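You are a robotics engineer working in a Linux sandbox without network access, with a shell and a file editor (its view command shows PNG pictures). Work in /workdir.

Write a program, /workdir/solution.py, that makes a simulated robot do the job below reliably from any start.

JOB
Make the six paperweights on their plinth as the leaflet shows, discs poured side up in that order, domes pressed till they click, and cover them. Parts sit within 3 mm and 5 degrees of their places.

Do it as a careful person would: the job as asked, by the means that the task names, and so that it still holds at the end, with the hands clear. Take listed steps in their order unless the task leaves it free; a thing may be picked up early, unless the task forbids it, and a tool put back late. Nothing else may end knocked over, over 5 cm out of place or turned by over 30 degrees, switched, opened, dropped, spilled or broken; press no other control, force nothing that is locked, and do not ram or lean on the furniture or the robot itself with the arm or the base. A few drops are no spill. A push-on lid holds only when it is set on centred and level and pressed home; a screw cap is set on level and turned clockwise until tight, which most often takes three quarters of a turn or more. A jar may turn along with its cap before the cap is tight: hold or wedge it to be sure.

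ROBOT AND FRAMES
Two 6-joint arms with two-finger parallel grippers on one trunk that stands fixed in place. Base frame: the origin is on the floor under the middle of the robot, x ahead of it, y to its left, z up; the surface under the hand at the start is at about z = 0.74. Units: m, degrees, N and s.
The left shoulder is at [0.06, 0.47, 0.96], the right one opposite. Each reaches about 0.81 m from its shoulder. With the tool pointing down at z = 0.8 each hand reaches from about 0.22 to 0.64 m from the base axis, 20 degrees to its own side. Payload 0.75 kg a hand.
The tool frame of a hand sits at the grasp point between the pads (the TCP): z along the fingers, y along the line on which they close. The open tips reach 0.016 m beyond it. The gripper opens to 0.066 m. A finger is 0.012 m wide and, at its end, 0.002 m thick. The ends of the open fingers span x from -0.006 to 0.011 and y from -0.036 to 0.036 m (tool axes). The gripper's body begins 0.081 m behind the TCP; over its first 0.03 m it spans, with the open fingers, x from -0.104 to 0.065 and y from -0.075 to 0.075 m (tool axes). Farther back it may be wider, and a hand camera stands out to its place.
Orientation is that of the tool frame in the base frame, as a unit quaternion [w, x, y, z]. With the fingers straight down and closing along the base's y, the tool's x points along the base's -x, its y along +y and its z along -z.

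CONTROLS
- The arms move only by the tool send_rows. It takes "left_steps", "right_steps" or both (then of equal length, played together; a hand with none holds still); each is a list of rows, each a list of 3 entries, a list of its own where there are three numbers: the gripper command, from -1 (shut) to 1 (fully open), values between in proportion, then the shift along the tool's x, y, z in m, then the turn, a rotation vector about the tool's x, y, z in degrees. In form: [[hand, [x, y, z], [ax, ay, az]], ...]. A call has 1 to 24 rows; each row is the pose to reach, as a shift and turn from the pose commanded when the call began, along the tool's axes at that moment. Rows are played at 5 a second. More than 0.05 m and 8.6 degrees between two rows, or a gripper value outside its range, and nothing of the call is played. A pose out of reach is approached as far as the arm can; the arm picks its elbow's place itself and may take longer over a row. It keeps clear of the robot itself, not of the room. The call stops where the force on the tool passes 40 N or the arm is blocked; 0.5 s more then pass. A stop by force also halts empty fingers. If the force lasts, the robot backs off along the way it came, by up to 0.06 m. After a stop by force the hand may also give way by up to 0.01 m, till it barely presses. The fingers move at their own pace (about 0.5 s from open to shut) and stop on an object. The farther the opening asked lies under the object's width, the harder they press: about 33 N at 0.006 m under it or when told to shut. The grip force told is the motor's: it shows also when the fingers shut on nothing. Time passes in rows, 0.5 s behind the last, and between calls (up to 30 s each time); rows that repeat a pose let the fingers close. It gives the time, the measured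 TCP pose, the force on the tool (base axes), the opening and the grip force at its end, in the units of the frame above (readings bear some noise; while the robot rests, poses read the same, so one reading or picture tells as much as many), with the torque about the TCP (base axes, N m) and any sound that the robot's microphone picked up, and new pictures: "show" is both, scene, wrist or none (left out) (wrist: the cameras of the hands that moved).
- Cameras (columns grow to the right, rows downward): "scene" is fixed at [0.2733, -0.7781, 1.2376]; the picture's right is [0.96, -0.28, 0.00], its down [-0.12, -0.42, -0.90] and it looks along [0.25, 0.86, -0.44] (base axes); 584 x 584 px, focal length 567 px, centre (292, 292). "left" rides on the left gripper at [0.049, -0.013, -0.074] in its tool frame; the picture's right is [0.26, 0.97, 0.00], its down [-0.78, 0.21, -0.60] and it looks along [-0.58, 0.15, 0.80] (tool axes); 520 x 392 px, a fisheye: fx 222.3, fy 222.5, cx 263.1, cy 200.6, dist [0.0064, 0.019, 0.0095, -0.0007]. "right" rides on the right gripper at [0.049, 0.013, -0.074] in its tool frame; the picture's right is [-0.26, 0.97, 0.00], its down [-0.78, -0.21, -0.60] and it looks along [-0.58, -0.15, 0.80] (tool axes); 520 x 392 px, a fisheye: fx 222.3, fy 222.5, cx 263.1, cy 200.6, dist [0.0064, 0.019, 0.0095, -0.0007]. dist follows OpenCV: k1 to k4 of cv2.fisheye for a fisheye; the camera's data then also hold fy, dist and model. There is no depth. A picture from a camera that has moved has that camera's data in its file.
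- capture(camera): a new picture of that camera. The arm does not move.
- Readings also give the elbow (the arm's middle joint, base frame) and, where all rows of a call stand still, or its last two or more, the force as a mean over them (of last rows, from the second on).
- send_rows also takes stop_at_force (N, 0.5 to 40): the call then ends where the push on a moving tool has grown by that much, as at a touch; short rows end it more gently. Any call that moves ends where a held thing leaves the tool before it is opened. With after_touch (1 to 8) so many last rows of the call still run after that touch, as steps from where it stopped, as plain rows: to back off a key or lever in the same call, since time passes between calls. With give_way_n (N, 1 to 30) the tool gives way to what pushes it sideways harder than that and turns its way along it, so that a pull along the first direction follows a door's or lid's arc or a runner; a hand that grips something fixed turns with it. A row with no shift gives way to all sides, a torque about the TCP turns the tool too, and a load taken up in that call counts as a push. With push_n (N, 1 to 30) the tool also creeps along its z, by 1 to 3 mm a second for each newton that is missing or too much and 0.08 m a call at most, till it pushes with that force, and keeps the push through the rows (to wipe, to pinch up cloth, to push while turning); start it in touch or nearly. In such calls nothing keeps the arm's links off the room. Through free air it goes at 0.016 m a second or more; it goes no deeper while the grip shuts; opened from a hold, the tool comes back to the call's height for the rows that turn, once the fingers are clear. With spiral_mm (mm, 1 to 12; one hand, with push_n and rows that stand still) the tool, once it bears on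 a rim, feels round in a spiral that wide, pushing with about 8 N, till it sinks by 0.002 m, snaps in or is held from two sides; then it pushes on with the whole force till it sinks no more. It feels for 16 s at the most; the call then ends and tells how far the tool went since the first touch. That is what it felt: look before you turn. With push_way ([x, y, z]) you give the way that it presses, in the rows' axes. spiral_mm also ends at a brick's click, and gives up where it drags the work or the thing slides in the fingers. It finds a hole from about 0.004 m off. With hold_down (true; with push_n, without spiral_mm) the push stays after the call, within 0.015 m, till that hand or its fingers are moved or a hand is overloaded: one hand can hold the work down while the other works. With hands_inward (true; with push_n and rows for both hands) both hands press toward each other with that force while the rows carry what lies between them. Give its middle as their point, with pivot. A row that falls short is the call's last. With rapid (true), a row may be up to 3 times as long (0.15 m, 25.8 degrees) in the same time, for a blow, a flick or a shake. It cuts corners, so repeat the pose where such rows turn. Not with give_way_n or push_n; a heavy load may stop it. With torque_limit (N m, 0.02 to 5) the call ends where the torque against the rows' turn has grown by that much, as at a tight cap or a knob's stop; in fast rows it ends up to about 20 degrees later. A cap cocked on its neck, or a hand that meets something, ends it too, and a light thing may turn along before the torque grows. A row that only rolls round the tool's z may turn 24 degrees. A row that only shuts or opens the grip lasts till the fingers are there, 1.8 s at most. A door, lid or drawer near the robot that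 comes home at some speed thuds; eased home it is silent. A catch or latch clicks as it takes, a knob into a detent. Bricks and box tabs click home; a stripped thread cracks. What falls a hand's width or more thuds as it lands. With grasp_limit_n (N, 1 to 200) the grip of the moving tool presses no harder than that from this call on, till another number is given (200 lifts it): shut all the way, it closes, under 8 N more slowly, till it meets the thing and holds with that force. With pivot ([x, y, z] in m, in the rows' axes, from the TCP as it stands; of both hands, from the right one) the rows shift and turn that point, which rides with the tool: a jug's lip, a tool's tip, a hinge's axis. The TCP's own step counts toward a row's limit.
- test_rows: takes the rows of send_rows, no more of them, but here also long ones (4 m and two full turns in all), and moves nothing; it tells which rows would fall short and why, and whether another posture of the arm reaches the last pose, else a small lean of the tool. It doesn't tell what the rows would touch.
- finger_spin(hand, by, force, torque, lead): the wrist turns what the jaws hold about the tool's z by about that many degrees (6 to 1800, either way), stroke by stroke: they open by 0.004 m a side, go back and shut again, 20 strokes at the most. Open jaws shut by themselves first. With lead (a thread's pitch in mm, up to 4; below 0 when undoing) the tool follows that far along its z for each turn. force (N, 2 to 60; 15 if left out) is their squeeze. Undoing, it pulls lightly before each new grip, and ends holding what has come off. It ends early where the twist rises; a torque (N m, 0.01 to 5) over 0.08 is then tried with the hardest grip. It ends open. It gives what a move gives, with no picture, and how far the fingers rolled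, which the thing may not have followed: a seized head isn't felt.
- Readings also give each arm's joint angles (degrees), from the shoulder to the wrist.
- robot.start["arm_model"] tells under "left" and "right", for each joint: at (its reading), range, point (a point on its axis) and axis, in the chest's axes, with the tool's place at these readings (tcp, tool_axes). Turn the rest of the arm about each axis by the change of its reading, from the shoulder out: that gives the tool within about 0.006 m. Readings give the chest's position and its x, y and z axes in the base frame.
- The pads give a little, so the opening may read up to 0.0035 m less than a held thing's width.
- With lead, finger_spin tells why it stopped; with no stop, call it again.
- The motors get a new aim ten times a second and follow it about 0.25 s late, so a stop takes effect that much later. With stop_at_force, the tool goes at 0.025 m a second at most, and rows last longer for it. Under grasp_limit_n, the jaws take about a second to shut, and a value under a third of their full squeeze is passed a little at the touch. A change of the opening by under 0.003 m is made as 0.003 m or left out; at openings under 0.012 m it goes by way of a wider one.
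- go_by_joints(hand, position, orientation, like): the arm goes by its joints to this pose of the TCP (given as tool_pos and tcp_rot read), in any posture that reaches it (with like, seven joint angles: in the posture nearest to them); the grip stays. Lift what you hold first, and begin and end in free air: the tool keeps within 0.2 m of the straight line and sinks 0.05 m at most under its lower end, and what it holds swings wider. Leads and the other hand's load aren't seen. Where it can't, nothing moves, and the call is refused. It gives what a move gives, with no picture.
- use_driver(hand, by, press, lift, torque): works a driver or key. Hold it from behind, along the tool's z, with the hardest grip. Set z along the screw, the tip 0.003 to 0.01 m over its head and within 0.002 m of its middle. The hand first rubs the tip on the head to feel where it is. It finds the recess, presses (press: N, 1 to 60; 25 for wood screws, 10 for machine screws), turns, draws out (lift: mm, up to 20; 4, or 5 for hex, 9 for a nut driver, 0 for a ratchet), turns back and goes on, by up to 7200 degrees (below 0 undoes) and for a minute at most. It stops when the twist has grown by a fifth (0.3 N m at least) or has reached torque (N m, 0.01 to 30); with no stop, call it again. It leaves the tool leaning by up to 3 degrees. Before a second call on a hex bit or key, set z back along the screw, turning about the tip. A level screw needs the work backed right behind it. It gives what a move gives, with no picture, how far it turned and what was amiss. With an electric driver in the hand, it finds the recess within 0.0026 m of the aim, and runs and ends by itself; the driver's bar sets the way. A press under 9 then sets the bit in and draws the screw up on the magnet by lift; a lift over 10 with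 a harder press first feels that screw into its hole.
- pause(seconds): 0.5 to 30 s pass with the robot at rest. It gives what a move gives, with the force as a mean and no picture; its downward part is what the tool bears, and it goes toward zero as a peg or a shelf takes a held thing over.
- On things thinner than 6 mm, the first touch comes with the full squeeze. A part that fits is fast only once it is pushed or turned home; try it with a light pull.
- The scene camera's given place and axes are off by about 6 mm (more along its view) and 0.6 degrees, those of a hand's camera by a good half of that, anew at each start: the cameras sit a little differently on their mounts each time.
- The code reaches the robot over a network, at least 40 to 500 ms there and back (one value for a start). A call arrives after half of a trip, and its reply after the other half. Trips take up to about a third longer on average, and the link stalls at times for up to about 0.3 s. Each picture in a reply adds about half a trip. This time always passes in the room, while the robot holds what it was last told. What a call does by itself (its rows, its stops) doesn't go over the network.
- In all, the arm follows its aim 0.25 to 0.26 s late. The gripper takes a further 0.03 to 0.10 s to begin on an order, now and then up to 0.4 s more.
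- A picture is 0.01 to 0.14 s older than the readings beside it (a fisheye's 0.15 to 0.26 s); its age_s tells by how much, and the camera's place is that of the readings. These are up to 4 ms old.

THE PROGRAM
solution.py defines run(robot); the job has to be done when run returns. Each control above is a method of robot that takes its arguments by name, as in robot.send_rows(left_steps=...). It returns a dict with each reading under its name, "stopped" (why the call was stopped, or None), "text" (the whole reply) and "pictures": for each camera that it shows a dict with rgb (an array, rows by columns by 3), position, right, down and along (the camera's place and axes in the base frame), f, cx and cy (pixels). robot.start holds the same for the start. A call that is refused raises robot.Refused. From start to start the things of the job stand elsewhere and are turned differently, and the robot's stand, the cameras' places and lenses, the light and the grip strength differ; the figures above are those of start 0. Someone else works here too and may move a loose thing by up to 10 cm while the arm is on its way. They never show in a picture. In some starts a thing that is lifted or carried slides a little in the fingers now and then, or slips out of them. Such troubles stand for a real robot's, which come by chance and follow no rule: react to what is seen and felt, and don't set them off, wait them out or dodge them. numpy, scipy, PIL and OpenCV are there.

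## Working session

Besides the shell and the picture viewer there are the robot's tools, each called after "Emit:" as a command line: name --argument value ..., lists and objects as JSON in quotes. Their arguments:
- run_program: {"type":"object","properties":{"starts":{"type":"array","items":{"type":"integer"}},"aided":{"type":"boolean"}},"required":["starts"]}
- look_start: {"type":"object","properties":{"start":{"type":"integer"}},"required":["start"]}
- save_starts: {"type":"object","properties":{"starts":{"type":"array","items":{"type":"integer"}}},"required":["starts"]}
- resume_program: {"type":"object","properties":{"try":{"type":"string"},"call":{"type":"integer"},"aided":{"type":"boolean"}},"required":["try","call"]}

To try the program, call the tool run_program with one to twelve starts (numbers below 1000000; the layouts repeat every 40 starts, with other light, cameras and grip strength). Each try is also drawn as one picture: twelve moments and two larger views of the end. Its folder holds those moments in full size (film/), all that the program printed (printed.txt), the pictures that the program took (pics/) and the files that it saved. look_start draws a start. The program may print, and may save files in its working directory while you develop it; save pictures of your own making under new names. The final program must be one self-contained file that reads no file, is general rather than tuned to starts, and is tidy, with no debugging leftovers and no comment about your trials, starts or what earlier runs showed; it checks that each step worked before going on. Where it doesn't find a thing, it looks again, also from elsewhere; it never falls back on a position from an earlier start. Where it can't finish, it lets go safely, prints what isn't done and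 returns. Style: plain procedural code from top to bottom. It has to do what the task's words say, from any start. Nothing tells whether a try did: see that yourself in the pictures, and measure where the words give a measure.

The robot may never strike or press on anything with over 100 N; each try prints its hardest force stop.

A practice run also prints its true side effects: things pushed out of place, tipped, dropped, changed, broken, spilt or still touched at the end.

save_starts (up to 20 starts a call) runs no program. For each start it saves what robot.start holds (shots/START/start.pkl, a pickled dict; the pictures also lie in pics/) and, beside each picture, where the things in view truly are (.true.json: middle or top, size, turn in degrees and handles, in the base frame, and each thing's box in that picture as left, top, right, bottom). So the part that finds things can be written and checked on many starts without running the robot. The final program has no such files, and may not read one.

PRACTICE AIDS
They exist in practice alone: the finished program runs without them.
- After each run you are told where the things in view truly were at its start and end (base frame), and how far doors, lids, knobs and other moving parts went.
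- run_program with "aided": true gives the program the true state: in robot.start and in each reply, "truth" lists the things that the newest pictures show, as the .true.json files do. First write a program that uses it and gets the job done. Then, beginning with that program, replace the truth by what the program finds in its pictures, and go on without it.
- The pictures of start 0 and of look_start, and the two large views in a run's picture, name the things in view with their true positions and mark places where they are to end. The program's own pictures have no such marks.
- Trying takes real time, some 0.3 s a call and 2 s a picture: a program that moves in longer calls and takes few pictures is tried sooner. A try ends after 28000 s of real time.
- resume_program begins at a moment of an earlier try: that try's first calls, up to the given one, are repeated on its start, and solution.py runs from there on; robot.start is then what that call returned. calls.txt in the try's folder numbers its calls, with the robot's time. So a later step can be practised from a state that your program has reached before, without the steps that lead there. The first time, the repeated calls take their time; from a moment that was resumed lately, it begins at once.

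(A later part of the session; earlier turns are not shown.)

View /workdir/v/a.png

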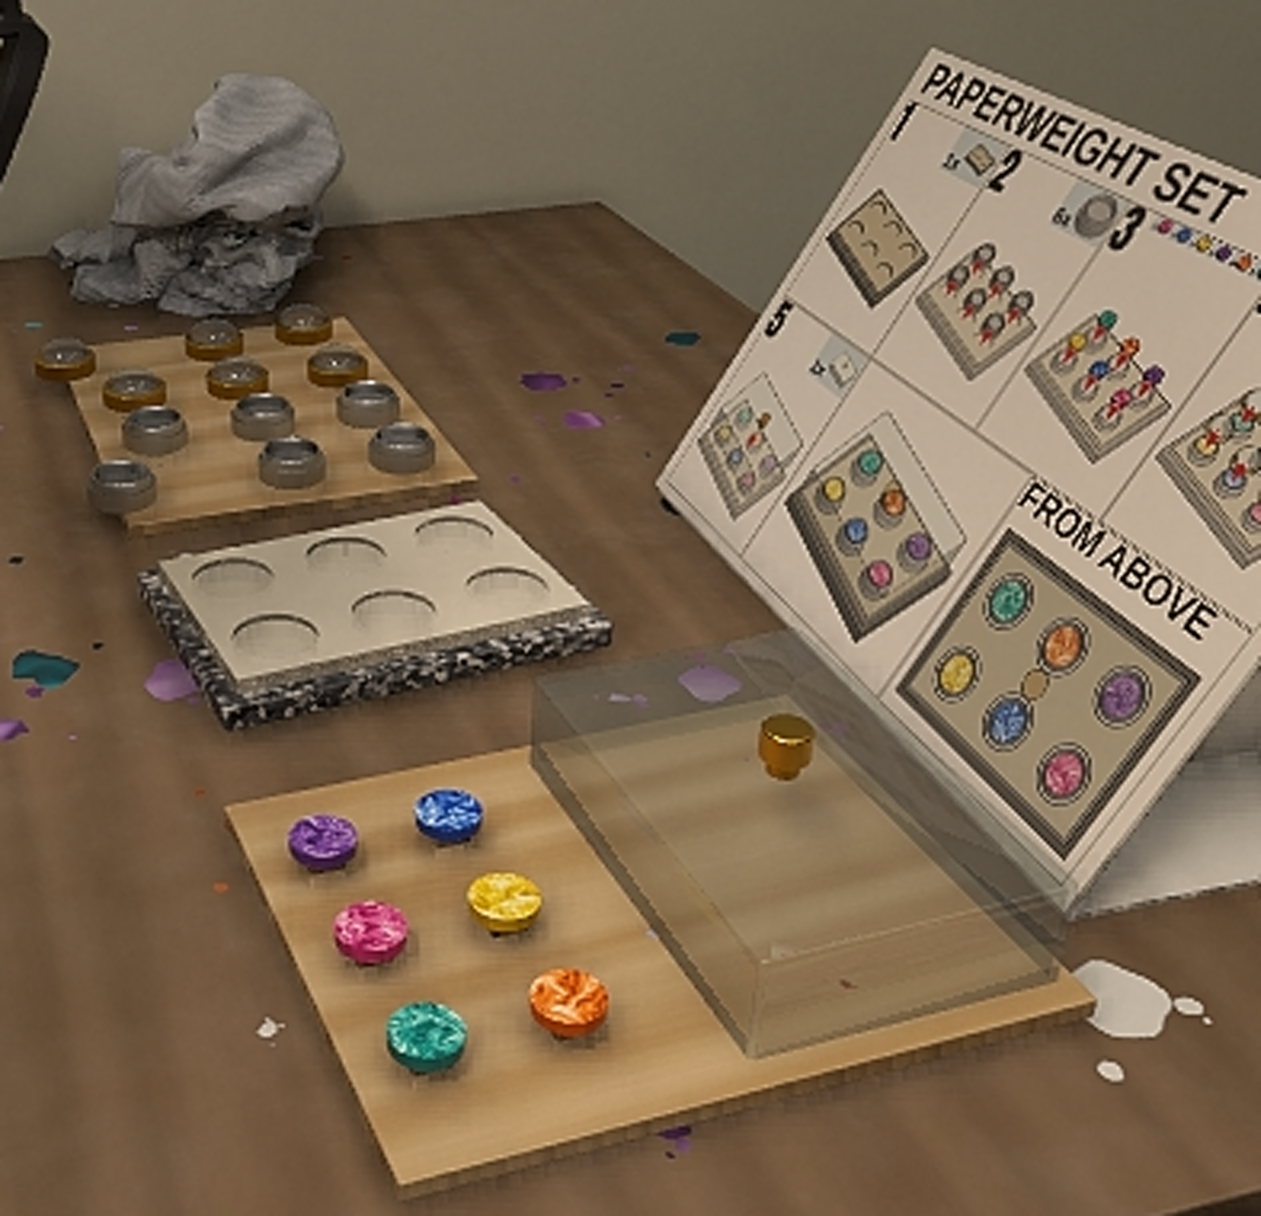

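View /workdir/v/b.png

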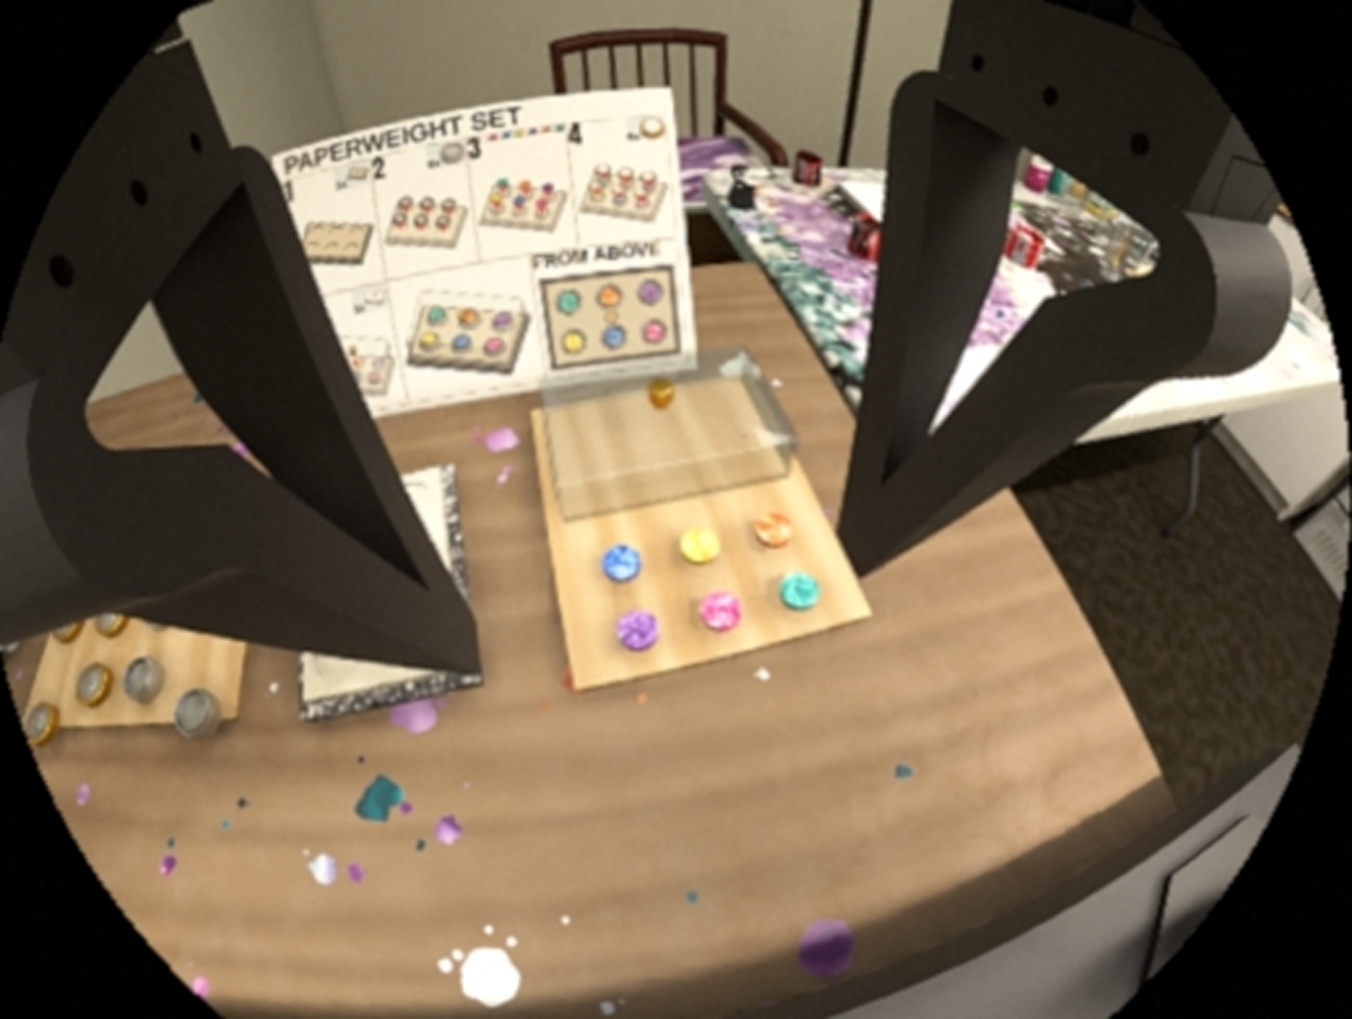

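View /workdir/v/c.png

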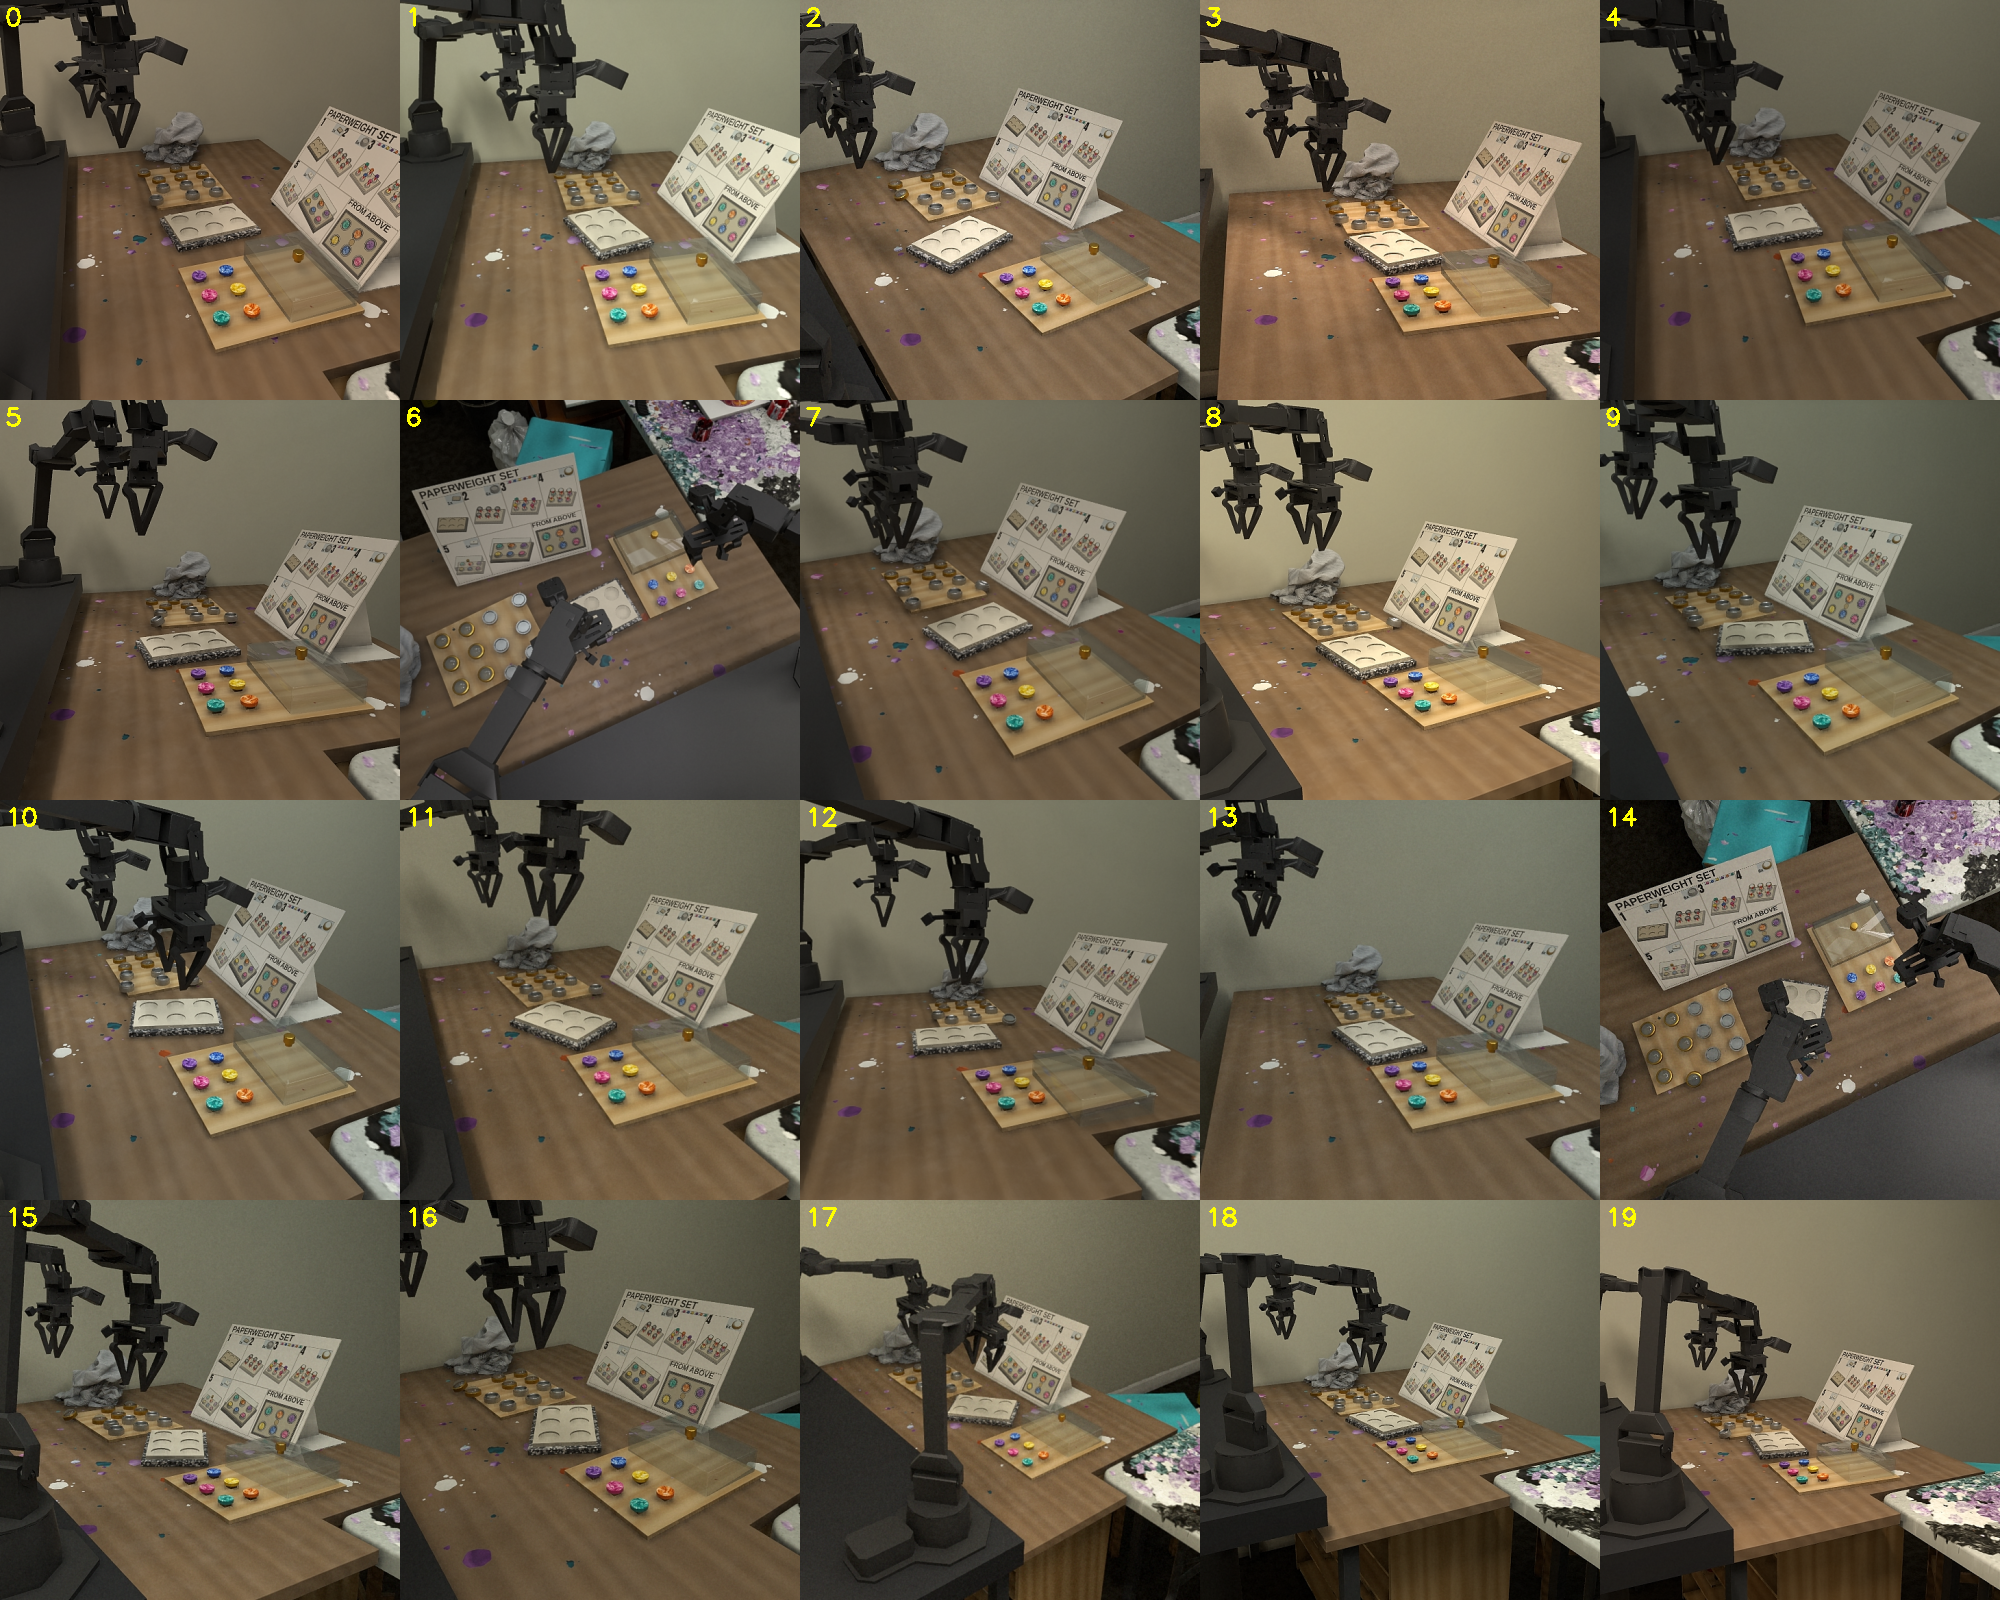

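```bash
cd /workdir; python3 -c "
import json,pickle,numpy as np
for s in range(20):
    T={}
    for c in ['scene','left','right']:
        for t in json.load(open(f'shots/{s}/pics/000_{c}.true.json'))['things']:
            T[(t['name'],tuple(t['centre']))]=t
    d=pickle.load(open(f'shots/{s}/start.pkl','rb'))
    print('==',s,d['left_tool_pos'],d['right_tool_pos'],d['pictures']['scene']['position'],d['pictures']['scene']['f'],d['pictures']['left']['f'],d['pictures']['right']['f'],d['pictures']['left']['cx'],d['pictures']['left']['rgb'].shape, d['arm_model']['left']['point'][1])
    for n in ['slate plinth','clear cover','metal setting','glass dome','disc']:
        print('  ',n,[ (t['name'][:3],*t['centre'],t['yaw'],t['tilt']) if n=='disc' else (*t['centre'],t['yaw'],t['tilt']) for k,t in T.items() if n in k[0]] if n in ('slate plinth','clear cover') else [tuple(t['centre'][:2])+((t['tilt'],) if t['tilt'] else ()) for k,t in T.items() if n in k[0]])
    print('  ',set(k[0] for k in T)-{'slate plinth','clear cover','metal setting','glass dome'}-{c+' poured disc' for c in ['teal','orange','purple','yellow','blue','pink']}, set(tuple(t['size']) for t in T.values()) if s<3 else '')
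"
```

```text
== 0 [0.276, 0.0837, 1.0523] [0.3099, -0.1691, 1.0672] [ 0.2733 -0.7781  1.2376] 567.1 222.3 222.3 263.1 (392, 520, 3) [0.06, 0.47, 0.0]
   slate plinth [(0.523, 0.032, 0.752, 6.0, 0)]
   clear cover [(0.624, -0.227, 0.784, -88.0, 0)]
   metal setting [(0.453, 0.274), (0.418, 0.2), (0.525, 0.274), (0.525, 0.202), (0.597, 0.274), (0.597, 0.202)]
   glass dome [(0.416, 0.413), (0.453, 0.346)]
   disc [(0.443, -0.295), (0.501, -0.293), (0.439, -0.171), (0.499, -0.231), (0.496, -0.169), (0.441, -0.233)]
   set() {(0.03, 0.03, 0.007), (0.205, 0.139, 0.07), (0.042, 0.042, 0.018), (0.044, 0.043, 0.022), (0.216, 0.15, 0.025)}
== 1 [0.3435, 0.0799, 1.0357] [0.3917, -0.3101, 1.0407] [ 0.3497 -0.8592  1.2014] 555.9 222.3 222.3 263.1 (392, 520, 3) [0.06, 0.47, 0.0]
   slate plinth [(0.546, -0.033, 0.752, -76.0, 0)]
   clear cover [(0.673, -0.295, 0.784, -90.0, 0)]
   metal setting [(0.503, 0.224), (0.503, 0.152), (0.575, 0.224), (0.575, 0.152), (0.647, 0.224), (0.676, 0.156)]
   glass dome [(0.48, 0.386), (0.503, 0.296)]
   disc [(0.49, -0.357), (0.548, -0.357), (0.49, -0.233), (0.548, -0.295), (0.548, -0.233), (0.49, -0.295)]
   set() {(0.03, 0.03, 0.007), (0.205, 0.139, 0.07), (0.042, 0.042, 0.018), (0.044, 0.043, 0.022), (0.216, 0.15, 0.025)}
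== 2 [0.2703, 0.103, 1.0657] [0.2651, -0.1147, 1.0719] [ 0.0199 -1.0199  1.4054] 802.3 222.3 222.3 263.1 (392, 520, 3) [0.06, 0.47, 0.0]
   slate plinth [(0.533, 0.018, 0.752, -162.0, 0)]
   clear cover [(0.723, -0.245, 0.784, -90.0, 0)]
   metal setting [(0.553, 0.274), (0.553, 0.202), (0.625, 0.274), (0.634, 0.192), (0.697, 0.274), (0.725, 0.194)]
   glass dome [(0.521, 0.418), (0.508, 0.343, 21)]
   disc [(0.54, -0.307), (0.598, -0.307), (0.54, -0.183), (0.598, -0.245), (0.598, -0.183), (0.54, -0.245)]
   set() {(0.03, 0.03, 0.007), (0.205, 0.139, 0.07), (0.042, 0.042, 0.018), (0.044, 0.043, 0.022), (0.216, 0.15, 0.025)}
== 3 [0.3463, 0.064, 0.9871] [0.4096, -0.2624, 0.9806] [ 0.2763 -1.2029  1.1968] 802.3 222.3 222.3 263.1 (392, 520, 3) [0.06, 0.47, 0.0]
   slate plinth [(0.592, -0.038, 0.752, -76.0, 0)]
   clear cover [(0.723, -0.295, 0.784, -90.0, 0)]
   metal setting [(0.517, 0.219), (0.553, 0.152), (0.604, 0.218), (0.625, 0.152), (0.697, 0.224), (0.697, 0.152)]
   glass dome [(0.52, 0.394, 20), (0.519, 0.306)]
   disc [(0.54, -0.357), (0.598, -0.357), (0.54, -0.233), (0.598, -0.295), (0.598, -0.233), (0.54, -0.295)]
   set() 
== 4 [0.3491, 0.0449, 0.982] [0.3478, -0.231, 1.0246] [ 0.2737 -0.8517  1.2239] 557.3 222.3 222.3 263.1 (392, 520, 3) [0.06, 0.47, 0.0]
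   slate plinth [(0.488, -0.052, 0.752, -2.0, 0)]
   clear cover [(0.672, -0.3, 0.784, -96.0, 0)]
   metal setting [(0.483, 0.231), (0.498, 0.152), (0.569, 0.225), (0.57, 0.153), (0.641, 0.225), (0.652, 0.142)]
   glass dome [(0.496, 0.368), (0.497, 0.296)]
   disc [(0.483, -0.341), (0.541, -0.348), (0.497, -0.218), (0.547, -0.286), (0.554, -0.224), (0.49, -0.28)]
   set() 
== 5 [0.285, 0.0453, 1.0679] [0.3378, -0.2453, 1.0485] [ 0.2901 -0.8424  1.0767] 544.7 222.3 222.3 263.1 (392, 520, 3) [0.06, 0.47, 0.0]
   slate plinth [(0.45, -0.015, 0.752, 7.0, 0)]
   clear cover [(0.623, -0.245, 0.784, -90.0, 0)]
   metal setting [(0.426, 0.266), (0.407, 0.195, 21), (0.525, 0.274), (0.525, 0.202), (0.592, 0.256), (0.622, 0.174)]
   glass dome [(0.417, 0.423), (0.453, 0.346)]
   disc [(0.44, -0.307), (0.498, -0.307), (0.44, -0.183), (0.498, -0.245), (0.498, -0.183), (0.44, -0.245)]
   set() 
== 6 [0.3345, 0.1134, 1.0187] [0.4302, -0.2532, 0.9971] [0.1385 0.1549 1.7919] 557.2 222.3 222.3 263.1 (392, 520, 3) [0.06, 0.47, 0.0]
   slate plinth [(0.477, 0.003, 0.752, -85.0, 0)]
   clear cover [(0.622, -0.245, 0.784, -89.0, 0)]
   metal setting [(0.413, 0.28), (0.444, 0.21), (0.497, 0.284), (0.523, 0.21), (0.588, 0.288), (0.607, 0.194)]
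   glass dome [(0.432, 0.418), (0.438, 0.347)]
   disc [(0.44, -0.311), (0.498, -0.309), (0.438, -0.187), (0.497, -0.248), (0.496, -0.186), (0.439, -0.249)]
   set() 
== 7 [0.3421, 0.0846, 0.9809] [0.3138, -0.1621, 1.0608] [ 0.1483 -0.778   1.2522] 612.8 222.3 222.3 263.1 (392, 520, 3) [0.06, 0.47, 0.0]
   slate plinth [(0.526, 0.005, 0.752, 10.0, 0)]
   clear cover [(0.62, -0.264, 0.784, -93.0, 0)]
   metal setting [(0.432, 0.278), (0.429, 0.192), (0.525, 0.274), (0.549, 0.195), (0.597, 0.274), (0.642, 0.211, 22)]
   glass dome [(0.434, 0.41), (0.453, 0.346)]
   disc [(0.434, -0.318), (0.492, -0.32), (0.44, -0.194), (0.495, -0.259), (0.498, -0.197), (0.437, -0.256)]
   set() 
== 8 [0.2843, 0.0496, 1.0496] [0.3571, -0.2164, 1.0556] [ 0.0035 -1.1474  1.1986] 802.3 222.3 222.3 263.1 (392, 520, 3) [0.06, 0.47, 0.0]
   slate plinth [(0.52, -0.047, 0.752, -87.0, 0)]
   clear cover [(0.673, -0.295, 0.784, -90.0, 0)]
   metal setting [(0.503, 0.224), (0.503, 0.152), (0.575, 0.224), (0.575, 0.152), (0.647, 0.224), (0.697, 0.133, 17)]
   glass dome [(0.503, 0.368), (0.503, 0.296)]
   disc [(0.49, -0.357), (0.548, -0.357), (0.49, -0.233), (0.548, -0.295), (0.548, -0.233), (0.49, -0.295)]
   set() 
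== 9 [0.2735, 0.0943, 1.0645] [0.3264, -0.1335, 1.0212] [ 0.091  -0.745   1.1649] 631.8 222.3 222.3 263.1 (392, 520, 3) [0.06, 0.47, 0.0]
   slate plinth [(0.526, 0.084, 0.752, 153.0, 0)]
   clear cover [(0.624, -0.215, 0.784, -92.0, 0)]
   metal setting [(0.43, 0.322), (0.419, 0.253), (0.525, 0.324), (0.525, 0.252), (0.597, 0.324), (0.618, 0.244)]
   glass dome [(0.453, 0.468), (0.43, 0.402)]
   disc [(0.439, -0.269), (0.497, -0.271), (0.444, -0.145), (0.499, -0.209), (0.502, -0.147), (0.441, -0.207)]
   set() 
== 10 [0.3468, 0.0625, 0.993] [0.4007, -0.2717, 0.9877] [ 0.1952 -0.8194  1.2336] 595.8 222.3 222.3 263.1 (392, 520, 3) [0.06, 0.47, 0.0]
   slate plinth [(0.491, 0.001, 0.752, -19.0, 0)]
   clear cover [(0.623, -0.273, 0.784, -92.0, 0)]
   metal setting [(0.441, 0.278), (0.421, 0.202), (0.531, 0.261), (0.525, 0.202), (0.597, 0.274), (0.605, 0.173)]
   glass dome [(0.453, 0.418), (0.453, 0.346)]
   disc [(0.438, -0.329), (0.496, -0.331), (0.443, -0.205), (0.498, -0.269), (0.501, -0.207), (0.44, -0.267)]
   set() 
== 11 [0.3423, 0.0849, 1.0419] [0.3501, -0.3006, 1.066] [ 0.1543 -0.8522  1.1559] 572.1 222.3 222.3 263.1 (392, 520, 3) [0.06, 0.47, 0.0]
   slate plinth [(0.468, -0.035, 0.752, -63.0, 0)]
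   clear cover [(0.622, -0.309, 0.784, -93.0, 0)]
   metal setting [(0.455, 0.221), (0.459, 0.15), (0.527, 0.225), (0.531, 0.153), (0.599, 0.229), (0.635, 0.127)]
   glass dome [(0.447, 0.365), (0.451, 0.293)]
   disc [(0.435, -0.36), (0.493, -0.364), (0.443, -0.237), (0.497, -0.302), (0.501, -0.24), (0.439, -0.298)]
   set() 
== 12 [0.3278, 0.132, 1.0591] [0.4398, -0.2397, 0.9849] [ 0.3192 -0.8495  1.0863] 562.2 222.3 222.3 263.1 (392, 520, 3) [0.06, 0.47, 0.0]
   slate plinth [(0.485, 0.099, 0.752, 177.0, 0)]
   clear cover [(0.666, -0.267, 0.784, 90.0, 0)]
   metal setting [(0.472, 0.318), (0.503, 0.252), (0.575, 0.324), (0.575, 0.252), (0.647, 0.324), (0.671, 0.209, 24)]
   glass dome [(0.503, 0.468), (0.503, 0.396)]
   disc [(0.505, -0.279), (0.563, -0.274), (0.494, -0.155), (0.557, -0.212), (0.552, -0.15), (0.5, -0.217)]
   set() 
== 13 [0.3405, 0.092, 1.0322] [0.3208, -0.1471, 1.0418] [ 0.3206 -0.8187  1.0876] 553.5 222.3 222.3 263.1 (392, 520, 3) [0.06, 0.47, 0.0]
   slate plinth [(0.569, 0.007, 0.752, -79.0, 0)]
   clear cover [(0.723, -0.245, 0.784, -90.0, 0)]
   metal setting [(0.553, 0.274), (0.553, 0.202), (0.625, 0.274), (0.628, 0.188), (0.697, 0.274), (0.697, 0.202)]
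   glass dome [(0.529, 0.399), (0.537, 0.332)]
   disc [(0.54, -0.307), (0.598, -0.307), (0.54, -0.183), (0.598, -0.245), (0.598, -0.183), (0.54, -0.245)]
   set() 
== 14 [0.3282, 0.1295, 1.0565] [0.3711, -0.191, 1.032] [0.2286 0.1605 1.8283] 560.9 222.3 222.3 263.1 (392, 520, 3) [0.06, 0.47, 0.0]
   slate plinth [(0.452, 0.066, 0.752, -34.0, 0)]
   clear cover [(0.617, -0.189, 0.784, -90.0, 0)]
   metal setting [(0.453, 0.324), (0.453, 0.252), (0.525, 0.324), (0.525, 0.252), (0.597, 0.324), (0.6, 0.229)]
   glass dome [(0.453, 0.468), (0.41, 0.396, 23)]
   disc [(0.435, -0.252), (0.493, -0.251), (0.434, -0.128), (0.492, -0.189), (0.492, -0.127), (0.434, -0.19)]
   set() 
== 15 [0.33, 0.1236, 0.9944] [0.366, -0.1995, 0.9797] [-0.0534 -1.0618  1.1772] 802.3 222.3 222.3 263.1 (392, 520, 3) [0.06, 0.47, 0.0]
   slate plinth [(0.576, 0.02, 0.752, 58.0, 0)]
   clear cover [(0.673, -0.245, 0.784, -90.0, 0)]
   metal setting [(0.514, 0.258), (0.503, 0.202), (0.575, 0.274), (0.575, 0.202), (0.647, 0.274), (0.647, 0.202)]
   glass dome [(0.458, 0.427, 21), (0.508, 0.322)]
   disc [(0.49, -0.307), (0.548, -0.307), (0.49, -0.183), (0.548, -0.245), (0.548, -0.183), (0.49, -0.245)]
   set() 
== 16 [0.2818, 0.0633, 1.0835] [0.349, -0.2279, 1.0432] [ 0.0973 -0.7306  1.1689] 618.5 222.3 222.3 263.1 (392, 520, 3) [0.06, 0.47, 0.0]
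   slate plinth [(0.557, 0.021, 0.752, -122.0, 0)]
   clear cover [(0.673, -0.245, 0.784, -90.0, 0)]
   metal setting [(0.492, 0.275), (0.503, 0.202), (0.575, 0.274), (0.575, 0.202), (0.647, 0.274), (0.647, 0.202)]
   glass dome [(0.458, 0.427, 22), (0.47, 0.351)]
   disc [(0.49, -0.307), (0.548, -0.307), (0.49, -0.183), (0.548, -0.245), (0.548, -0.183), (0.49, -0.245)]
   set() 
== 17 [0.3419, 0.0864, 1.0285] [0.348, -0.2312, 1.0535] [-0.3957 -1.24    1.5936] 802.3 222.3 222.3 263.1 (392, 520, 3) [0.06, 0.47, 0.0]
   slate plinth [(0.528, 0.017, 0.752, -50.0, 0)]
   clear cover [(0.623, -0.245, 0.784, -90.0, 0)]
   metal setting [(0.453, 0.274), (0.453, 0.202), (0.525, 0.274), (0.525, 0.202), (0.597, 0.274), (0.597, 0.202)]
   glass dome [(0.45, 0.435), (0.453, 0.346)]
   disc [(0.44, -0.307), (0.498, -0.307), (0.44, -0.183), (0.498, -0.245), (0.498, -0.183), (0.44, -0.245)]
   set() 
== 18 [0.2791, 0.0736, 1.0457] [0.3871, -0.3131, 1.0156] [-0.11   -1.5103  1.3027] 802.3 222.3 222.3 263.1 (392, 520, 3) [0.06, 0.47, 0.0]
   slate plinth [(0.553, -0.035, 0.752, -80.0, 0)]
   clear cover [(0.675, -0.29, 0.784, -90.0, 0)]
   metal setting [(0.503, 0.224), (0.477, 0.158), (0.575, 0.224), (0.575, 0.152), (0.634, 0.226), (0.661, 0.161)]
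   glass dome [(0.469, 0.384), (0.503, 0.296)]
   disc [(0.492, -0.352), (0.55, -0.352), (0.492, -0.228), (0.55, -0.29), (0.55, -0.228), (0.492, -0.29)]
   set() 
== 19 [0.3724, 0.1876, 1.0011] [0.3658, -0.1998, 0.9805] [-0.1208 -1.4318  1.2491] 802.3 222.3 222.3 263.1 (392, 520, 3) [0.06, 0.47, 0.0]
   slate plinth [(0.566, 0.071, 0.752, -101.0, 0)]
   clear cover [(0.674, -0.212, 0.784, -94.0, 0)]
   metal setting [(0.503, 0.324), (0.458, 0.245, 22), (0.575, 0.324), (0.575, 0.252), (0.647, 0.324), (0.647, 0.252)]
   glass dome [(0.503, 0.468), (0.476, 0.389)]
   disc [(0.487, -0.26), (0.544, -0.265), (0.496, -0.137), (0.549, -0.203), (0.554, -0.141), (0.491, -0.199)]
   set() 
```

```bash
mkdir -p /workdir/dev; cd /workdir; cat > solution.py <<'EOF'
import numpy as np, pickle
from scipy.spatial.transform import Rotation as Rot

def quat_R(q):
    return Rot.from_quat([q[1],q[2],q[3],q[0]]).as_matrix()
DOWN=np.diag([-1.,1.,-1.])
def ori(yaw,tilt=0):
    return Rot.from_euler('z',yaw,degrees=True).as_matrix()@Rot.from_euler('y',-tilt,degrees=True).as_matrix()@DOWN
cmd={}
log=[]
def rows_to(hand,p,R,g,step=0.03,ang=6,hold=1):
    p0,R0=cmd[hand]
    d=R0.T@(np.array(p)-p0); rv=Rot.from_matrix(R0.T@R).as_rotvec(degrees=True)
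    n=int(max(1,np.ceil(np.linalg.norm(d)/step),np.ceil(np.linalg.norm(rv)/ang)))
    return [[g,list(map(float,d*min(k,n)/n)),list(map(float,rv*min(k,n)/n))] for k in range(1,n+1+hold)]
def go(robot,hand,p,R,g=1,show='wrist',**kw):
    rows=rows_to(hand,p,R,g)
    r=robot.send_rows(**{hand+'_steps':rows},show=show,**kw)
    cmd[hand]=(np.array(p,float),R)
    e=np.array(r[hand+'_tool_pos'])-p
    er=Rot.from_matrix(quat_R(r[hand+'_tcp_rot'])@R.T).as_rotvec(degrees=True)
    print(hand,np.round(p,3),'err',np.round(e*1000,1),np.round(er,1),r['stopped'],r[hand+'_contact_force'],r[hand+'_joint angles'])
    log.append(r)
    return r
def run(robot):
    s=robot.start
    for h in ('left','right'):
        cmd[h]=(np.array(s[h+'_tool_pos']),quat_R(s[h+'_tcp_rot']))
    print([a for a in dir(robot) if not a.startswith('_')])
    r=go(robot,'right',[0.35,-0.35,0.98],ori(20),show='none')
    print(r['text'])
    r=go(robot,'left',[0.42,0.08,0.90],ori(-45),show='both')
    print(r['text']); print(r.keys())
    r=go(robot,'left',[0.45,0.06,0.80],ori(-45),show='both')
    t=robot.test_rows(left_steps=rows_to('left',[0.6,-0.05,0.8],ori(-45),1))
    print(t)
    r=go(robot,'left',[0.46,0.22,0.85],ori(-35),show='wrist')
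    r=go(robot,'left',[0.453,0.274,0.79],ori(-30),show='wrist')
    r=go(robot,'left',[0.453,0.346,0.79],ori(-20),show='wrist')
    r=go(robot,'left',[0.35,0.3,0.95],ori(-30),show='none')
    r=go(robot,'right',[0.44,-0.233,0.85],ori(30),show='both')
    r=go(robot,'right',[0.44,-0.233,0.79],ori(30),show='wrist')
    r=go(robot,'right',[0.55,-0.23,0.88],ori(25),show='both')
    r=go(robot,'right',[0.58,-0.15,0.95],ori(20,30),show='both')
    r=go(robot,'right',[0.40,-0.3,0.90],ori(0,0),g=-1,show='both')
    r=go(robot,'right',[0.40,-0.3,0.85],ori(0,0),g=0,show='both')
    pickle.dump(log,open('log.pkl','wb'))
EOF
```

```text
(no output)
```

Emit:
run_program --starts '[0]' --aided true

```text
start 0: the program ran to its end; ended at 25 s after 14 calls; force stops 0; side effects: none; picture: runs/003_start0/film.png
truly, at the start (base frame, m): slate plinth middle [0.523, 0.032, 0.752], turned 6.0 degrees; metal setting middle [0.453, 0.274, 0.758], turned -90.0 degrees; teal poured disc middle [0.443, -0.295, 0.759], turned -88.0 degrees; metal setting middle [0.418, 0.2, 0.758], turned -96.0 degrees; orange poured disc middle [0.501, -0.293, 0.759], turned -88.0 degrees; metal setting middle [0.525, 0.274, 0.758], turned -90.0 degrees; purple poured disc middle [0.439, -0.171, 0.759], turned -88.0 degrees; metal setting middle [0.525, 0.202, 0.758], turned -90.0 degrees; yellow poured disc middle [0.499, -0.231, 0.759], turned -88.0 degrees; metal setting middle [0.597, 0.274, 0.758], turned -90.0 degrees; blue poured disc middle [0.496, -0.169, 0.759], turned -88.0 degrees; metal setting middle [0.597, 0.202, 0.758], turned -90.0 degrees; pink poured disc middle [0.441, -0.233, 0.759], turned -88.0 degrees; clear cover middle [0.624, -0.227, 0.784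], turned -88.0 degrees; glass dome middle [0.416, 0.413, 0.76], turned 28.0 degrees; glass dome middle [0.453, 0.346, 0.76], turned -90.0 degrees
truly, at the end (base frame, m): slate plinth middle [0.523, 0.032, 0.752], turned 6.0 degrees; metal setting middle [0.453, 0.274, 0.758], turned -90.0 degrees; teal poured disc middle [0.443, -0.295, 0.759], turned -88.0 degrees; metal setting middle [0.418, 0.2, 0.758], turned -96.0 degrees; orange poured disc middle [0.501, -0.293, 0.759], turned -88.0 degrees; metal setting middle [0.525, 0.274, 0.758], turned -90.0 degrees; purple poured disc middle [0.439, -0.171, 0.759], turned -88.0 degrees; metal setting middle [0.525, 0.202, 0.758], turned -90.0 degrees; yellow poured disc middle [0.499, -0.231, 0.759], turned -88.0 degrees; metal setting middle [0.597, 0.274, 0.758], turned -90.0 degrees; blue poured disc middle [0.496, -0.169, 0.759], turned -88.0 degrees; metal setting middle [0.597, 0.202, 0.758], turned -90.0 degrees; pink poured disc middle [0.441, -0.233, 0.759], turned -88.0 degrees; clear cover middle [0.624, -0.227, 0.784], turned -88.0 degrees; glass dome middle [0.409, 0.415, 0.759], turned 31.0 degrees; glass dome middle [0.447, 0.39, 0.76], turned -93.0 degrees
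yaw': -90.0, 'tilt': 0, 'foot_top_z': [0.749, 0.767]}, {'name': 'yellow poured disc', 'centre': [0.499, -0.231, 0.759], 'size': [0.03, 0.03, 0.007], 'yaw': -88.0, 'tilt': 0, 'foot_top_z': [0.756, 0.763]}, {'name': 'metal setting', 'centre': [0.597, 0.274, 0.758], 'size': [0.042, 0.042, 0.018], 'yaw': -90.0, 'tilt': 0, 'foot_top_z': [0.749, 0.767]}, {'name': 'blue poured disc', 'centre': [0.496, -0.169, 0.759], 'size': [0.03, 0.03, 0.007], 'yaw': -88.0, 'tilt': 0, 'foot_top_z': [0.756, 0.763]}, {'name': 'metal setting', 'centre': [0.597, 0.202, 0.758], 'size': [0.042, 0.042, 0.018], 'yaw': -90.0, 'tilt': 0, 'foot_top_z': [0.749, 0.767]}, {'name': 'pink poured disc', 'centre': [0.441, -0.233, 0.759], 'size': [0.03, 0.03, 0.007], 'yaw': -88.0, 'tilt': 0, 'foot_top_z': [0.756, 0.763]}, {'name': 'clear cover', 'centre': [0.624, -0.227, 0.784], 'size': [0.205, 0.139, 0.07], 'yaw': -88.0, 'tilt': 0, 'foot_top_z': [0.749, 0.819]}, {'name': 'glass dome', 'centre': [0.416, 0.413, 0.76], 'size': [0.044, 0.043, 0.022], 'yaw': 28.0, 'tilt': 0, 'foot_top_z': [0.749, 0.771]}, {'name': 'glass dome', 'centre': [0.453, 0.346, 0.76], 'size': [0.044, 0.043, 0.022], 'yaw': -90.0, 'tilt': 0, 'foot_top_z': [0.749, 0.771]}], 'pictures': {}}
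left [0.46 0.22 0.85] err [-0.2  1.2 -9.3] [0.3 1.2 0.2] None [13.8, -8.1, -4.3] [31.7, 32.2, 0.0, 85.9, 0.5, 63.0, -3.4]
left [0.453 0.274 0.79 ] err [ 1.  -3.   2.3] [-0.5 -0.1 -0. ] None [2.1, -0.3, 3.4] [26.6, 32.0, 0.0, 97.6, 0.5, 50.3, -3.7]
left [0.453 0.346 0.79 ] err [-4.5 -6.3 -5.9] [-0.5  1.  -0.2] None [11.4, -4.6, -5.0] [18.2, 29.1, 0.0, 105.2, 1.1, 46.6, -2.9]
left [0.35 0.3  0.95] err [-2.  -0.1 -1.5] [-0.5  0.5 -0. ] None [7.6, -5.6, -2.4] [30.2, -0.5, 0.0, 112.5, 0.7, 68.2, -0.1]
right [ 0.44  -0.233  0.85 ] err [-3.2 -2.4  1.4] [ 0.2  0.3 -0.3] None [-11.1, -6.6, 2.2] [31.8, 26.2, 0.0, 94.1, 0.4, 59.8, 1.8]
right [ 0.44  -0.233  0.79 ] err [1.2 2.9 8.1] [ 0.6 -0.5 -0.1] None [3.5, 2.4, 4.2] [32.1, 32.4, 0.0, 95.5, 0.3, 51.4, 1.9]
right [ 0.55 -0.23  0.88] err [-0.5  3.5  2.4] [0.4 0.2 0.1] None [-18.7, -9.7, -1.7] [26.3, 44.1, 0.0, 55.9, 0.5, 80.1, 1.0]
right [ 0.58 -0.15  0.95] err [  0.2   0.1 -13.1] [-0.4  1.7 -0.1] None [16.3, 10.3, 0.1] [33.7, 35.7, 0.0, 65.0, -8.0, 52.0, 17.1]
right [ 0.4 -0.3  0.9] err [-0.4  3.1 -1.7] [0.2 0.5 0.1] None [10.9, 6.5, -3.8] [26.8, 11.7, 0.0, 106.9, 0.5, 61.7, 26.4]
right [ 0.4  -0.3   0.85] err [0.6 3.4 6.5] [ 0.7 -0.3  0.1] None [2.1, 1.1, 5.6] [26.8, 15.5, 0.0, 110.6, 0.5, 53.2, 26.3]
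```

```bash
cd /workdir; ls runs/003_start0 runs/003_start0/*/; cut -c1-420 runs/003_start0/printed.txt | head -60; cat runs/003_start0/calls.txt | cut -c1-200 | head -5
```

```text
runs/003_start0:
calls.txt
film
film.png
log.pkl
pics
printed.txt
solution.py

runs/003_start0/film/:
00_0s.png
01_5s.png
02_6s.png
03_6s.png
04_12s.png
05_16s.png
06_19s.png
07_21s.png
08_24s.png
09_24s.png
10_25s.png
11_25s.png

runs/003_start0/pics/:
000_left.json
000_left.png
000_right.json
000_right.png
000_scene.json
000_scene.png
002_left.json
002_left.png
002_scene.json
002_scene.png
003_left.json
003_left.png
003_scene.json
003_scene.png
005_left.json
005_left.png
006_left.json
006_left.png
007_left.json
007_left.png
010_right.json
010_right.png
010_scene.json
010_scene.png
011_right.json
011_right.png
012_right.json
012_right.png
012_scene.json
012_scene.png
013_right.json
013_right.png
013_scene.json
013_scene.png
014_right.json
014_right.png
014_scene.json
014_scene.png
015_right.json
015_right.png
015_scene.json
015_scene.png
['Refused', 'start']
right [ 0.35 -0.35  0.98] err [ 1.9 -0.6 -1.6] [ 0.3  0.5 -0.1] None [10.8, 4.2, 2.9] [22.0, -5.7, 0.0, 112.4, 0.4, 73.7, 1.9]
clock: 2.2
left_tool_pos: [0.2761, 0.0834, 1.052]
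left_tcp_rot: [-0.004, 0.002, 1.0, 0.006]
left_contact_force: [4.0, -7.2, 4.5]
left_wrist_torque: [0.22, 0.11, 0.02]
left_opening: 0.066
left_gripper_force: 0.0
left_joint angles: [60.7, 17.4, 0.0, 68.1, 0.1, 95.3, 60.5]
left_elbow: [0.132, 0.342, 1.2279]
right_tool_pos: [0.3519, -0.3506, 0.9784]
right_tcp_rot: [-0.004, -0.173, 0.985, 0.003]
right_contact_force: [10.8, 4.2, 2.9]
right_wrist_torque: [-0.23, 0.27, -0.01]
right_opening: 0.066
right_gripper_force: 0.0
right_joint angles: [22.0, -5.7, 0.0, 112.4, 0.4, 73.7, 1.9]
right_elbow: [0.0869, -0.4589, 1.2641]
right joints allow a turn about the tool's z of: [170.0, -170.0]
chest position: [-0.0, -0.0, 0.96]
chest axes: [[1.0, 0.0, 0.0], [0.0, 1.0, 0.0], [0.0, 0.0, 1.0]]
left [0.42 0.08 0.9 ] err [-1.9  0.1  1.4] [0.1 0.2 0.5] None [-10.7, 11.4, 0.0] [47.4, 39.0, 0.0, 61.5, 0.2, 79.7, 2.8]
clock: 4.6
left_tool_pos: [0.4181, 0.0801, 0.9014]
left_tcp_rot: [-0.002, 0.379, 0.926, 0.0]
left_contact_force: [-10.7, 11.4, 0.0]
left_wrist_torque: [0.23, 0.16, 0.01]
left_opening: 0.066
left_gripper_force: 0.0
left_joint angles: [47.4, 39.0, 0.0, 61.5, 0.2, 79.7, 2.8]
left_elbow: [0.2191, 0.2969, 1.1559]
right_tool_pos: [0.3516, -0.3507, 0.9783]
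right_tcp_rot: [-0.004, -0.173, 0.985, 0.003]
right_contact_force: [8.5, 3.8, 1.6]
right_wrist_torque: [-0.23, 0.2, 0.0]
right_opening: 0.066
right_gripper_force: 0.0
right_joint angles: [22.0, -5.7, 0.0, 112.5, 0.4, 73.7, 1.9]
right_elbow: [0.0869, -0.4589, 1.2641]
left joints allow a turn about the tool's z of: [170.0, -170.0]
chest position: [-0.0, -0.0, 0.96]
chest axes: [[1.0, 0.0, 0.0], [0.0, 1.0, 0.0], [0.0, 0.0, 1.0]]
dict_keys(['stopped', 'text', 'clock', 'left_tool_pos', 'left_tcp_rot', 'left_contact_force', 'left_wrist_torque', 'left_opening', 'left_gripper_force', 'left_joint angles', 'left_elbow', 'right_tool_pos', 'right_tcp_rot', 'right_contact_force', 'right_wrist_torque', 'right_opening', 'right_gripper_force', 'right_joint angles', 'right_elbow', "left joints allow a turn about the tool's z of", 'chest position', 'chest 
left [0.45 0.06 0.8 ] err [-2.2  0.9  2.4] [0.1 0.2 0.4] None [-12.8, 13.2, 2.2] [46.5, 53.9, 0.0, 52.9, 0.1, 73.5, 1.8]
{'stopped': None, 'text': 'left hand would fall short: row 2, 3, 4, 5, 6, 7, 8 (row 2: joint 2 at its end (1 is at the shoulder); short by 0.016 m and 0.0 degrees; no clear posture reaches the last pose from here)', 'left hand would fall short': 'row 2, 3, 4, 5, 6, 7, 8 (row 2: joint 2 at its end (1 is at the shoulder); short by 0.016 m and 0.0 degrees; no clear posture reaches the last pose from here)', 'truth': [{'
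left [0.46 0.22 0.85] err [-0.2  1.2 -9.3] [0.3 1.2 0.2] None [13.8, -8.1, -4.3] [31.7, 32.2, 0.0, 85.9, 0.5, 63.0, -3.4]
left [0.453 0.274 0.79 ] err [ 1.  -3.   2.3] [-0.5 -0.1 -0. ] None [2.1, -0.3, 3.4] [26.6, 32.0, 0.0, 97.6, 0.5, 50.3, -3.7]
left [0.453 0.346 0.79 ] err [-4.5 -6.3 -5.9] [-0.5  1.  -0.2] None [11.4, -4.6, -5.0] [18.2, 29.1, 0.0, 105.2, 1.1, 46.6, -2.9]
left [0.35 0.3  0.95] err [-2.  -0.1 -1.5] [-0.5  0.5 -0. ] None [7.6, -5.6, -2.4] [30.2, -0.5, 0.0, 112.5, 0.7, 68.2, -0.1]
right [ 0.44  -0.233  0.85 ] err [-3.2 -2.4  1.4] [ 0.2  0.3 -0.3] None [-11.1, -6.6, 2.2] [31.8, 26.2, 0.0, 94.1, 0.4, 59.8, 1.8]
right [ 0.44  -0.233  0.79 ] err [1.2 2.9 8.1] [ 0.6 -0.5 -0.1] None [3.5, 2.4, 4.2] [32.1, 32.4, 0.0, 95.5, 0.3, 51.4, 1.9]
right [ 0.55 -0.23  0.88] err [-0.5  3.5  2.4] [0.4 0.2 0.1] None [-18.7, -9.7, -1.7] [26.3, 44.1, 0.0, 55.9, 0.5, 80.1, 1.0]
right [ 0.58 -0.15  0.95] err [  0.2   0.1 -13.1] [-0.4  1.7 -0.1] None [16.3, 10.3, 0.1] [33.7, 35.7, 0.0, 65.0, -8.0, 52.0, 17.1]
right [ 0.4 -0.3  0.9] err [-0.4  3.1 -1.7] [0.2 0.5 0.1] None [10.9, 6.5, -3.8] [26.8, 11.7, 0.0, 106.9, 0.5, 61.7, 26.4]
right [ 0.4  -0.3   0.85] err [0.6 3.4 6.5] [ 0.7 -0.3  0.1] None [2.1, 1.1, 5.6] [26.8, 15.5, 0.0, 110.6, 0.5, 53.2, 26.3]
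1 2.2 s send_rows
2 4.6 s send_rows
3 6.4 s send_rows
4 6.6 s test_rows
5 8.6 s send_rows
```

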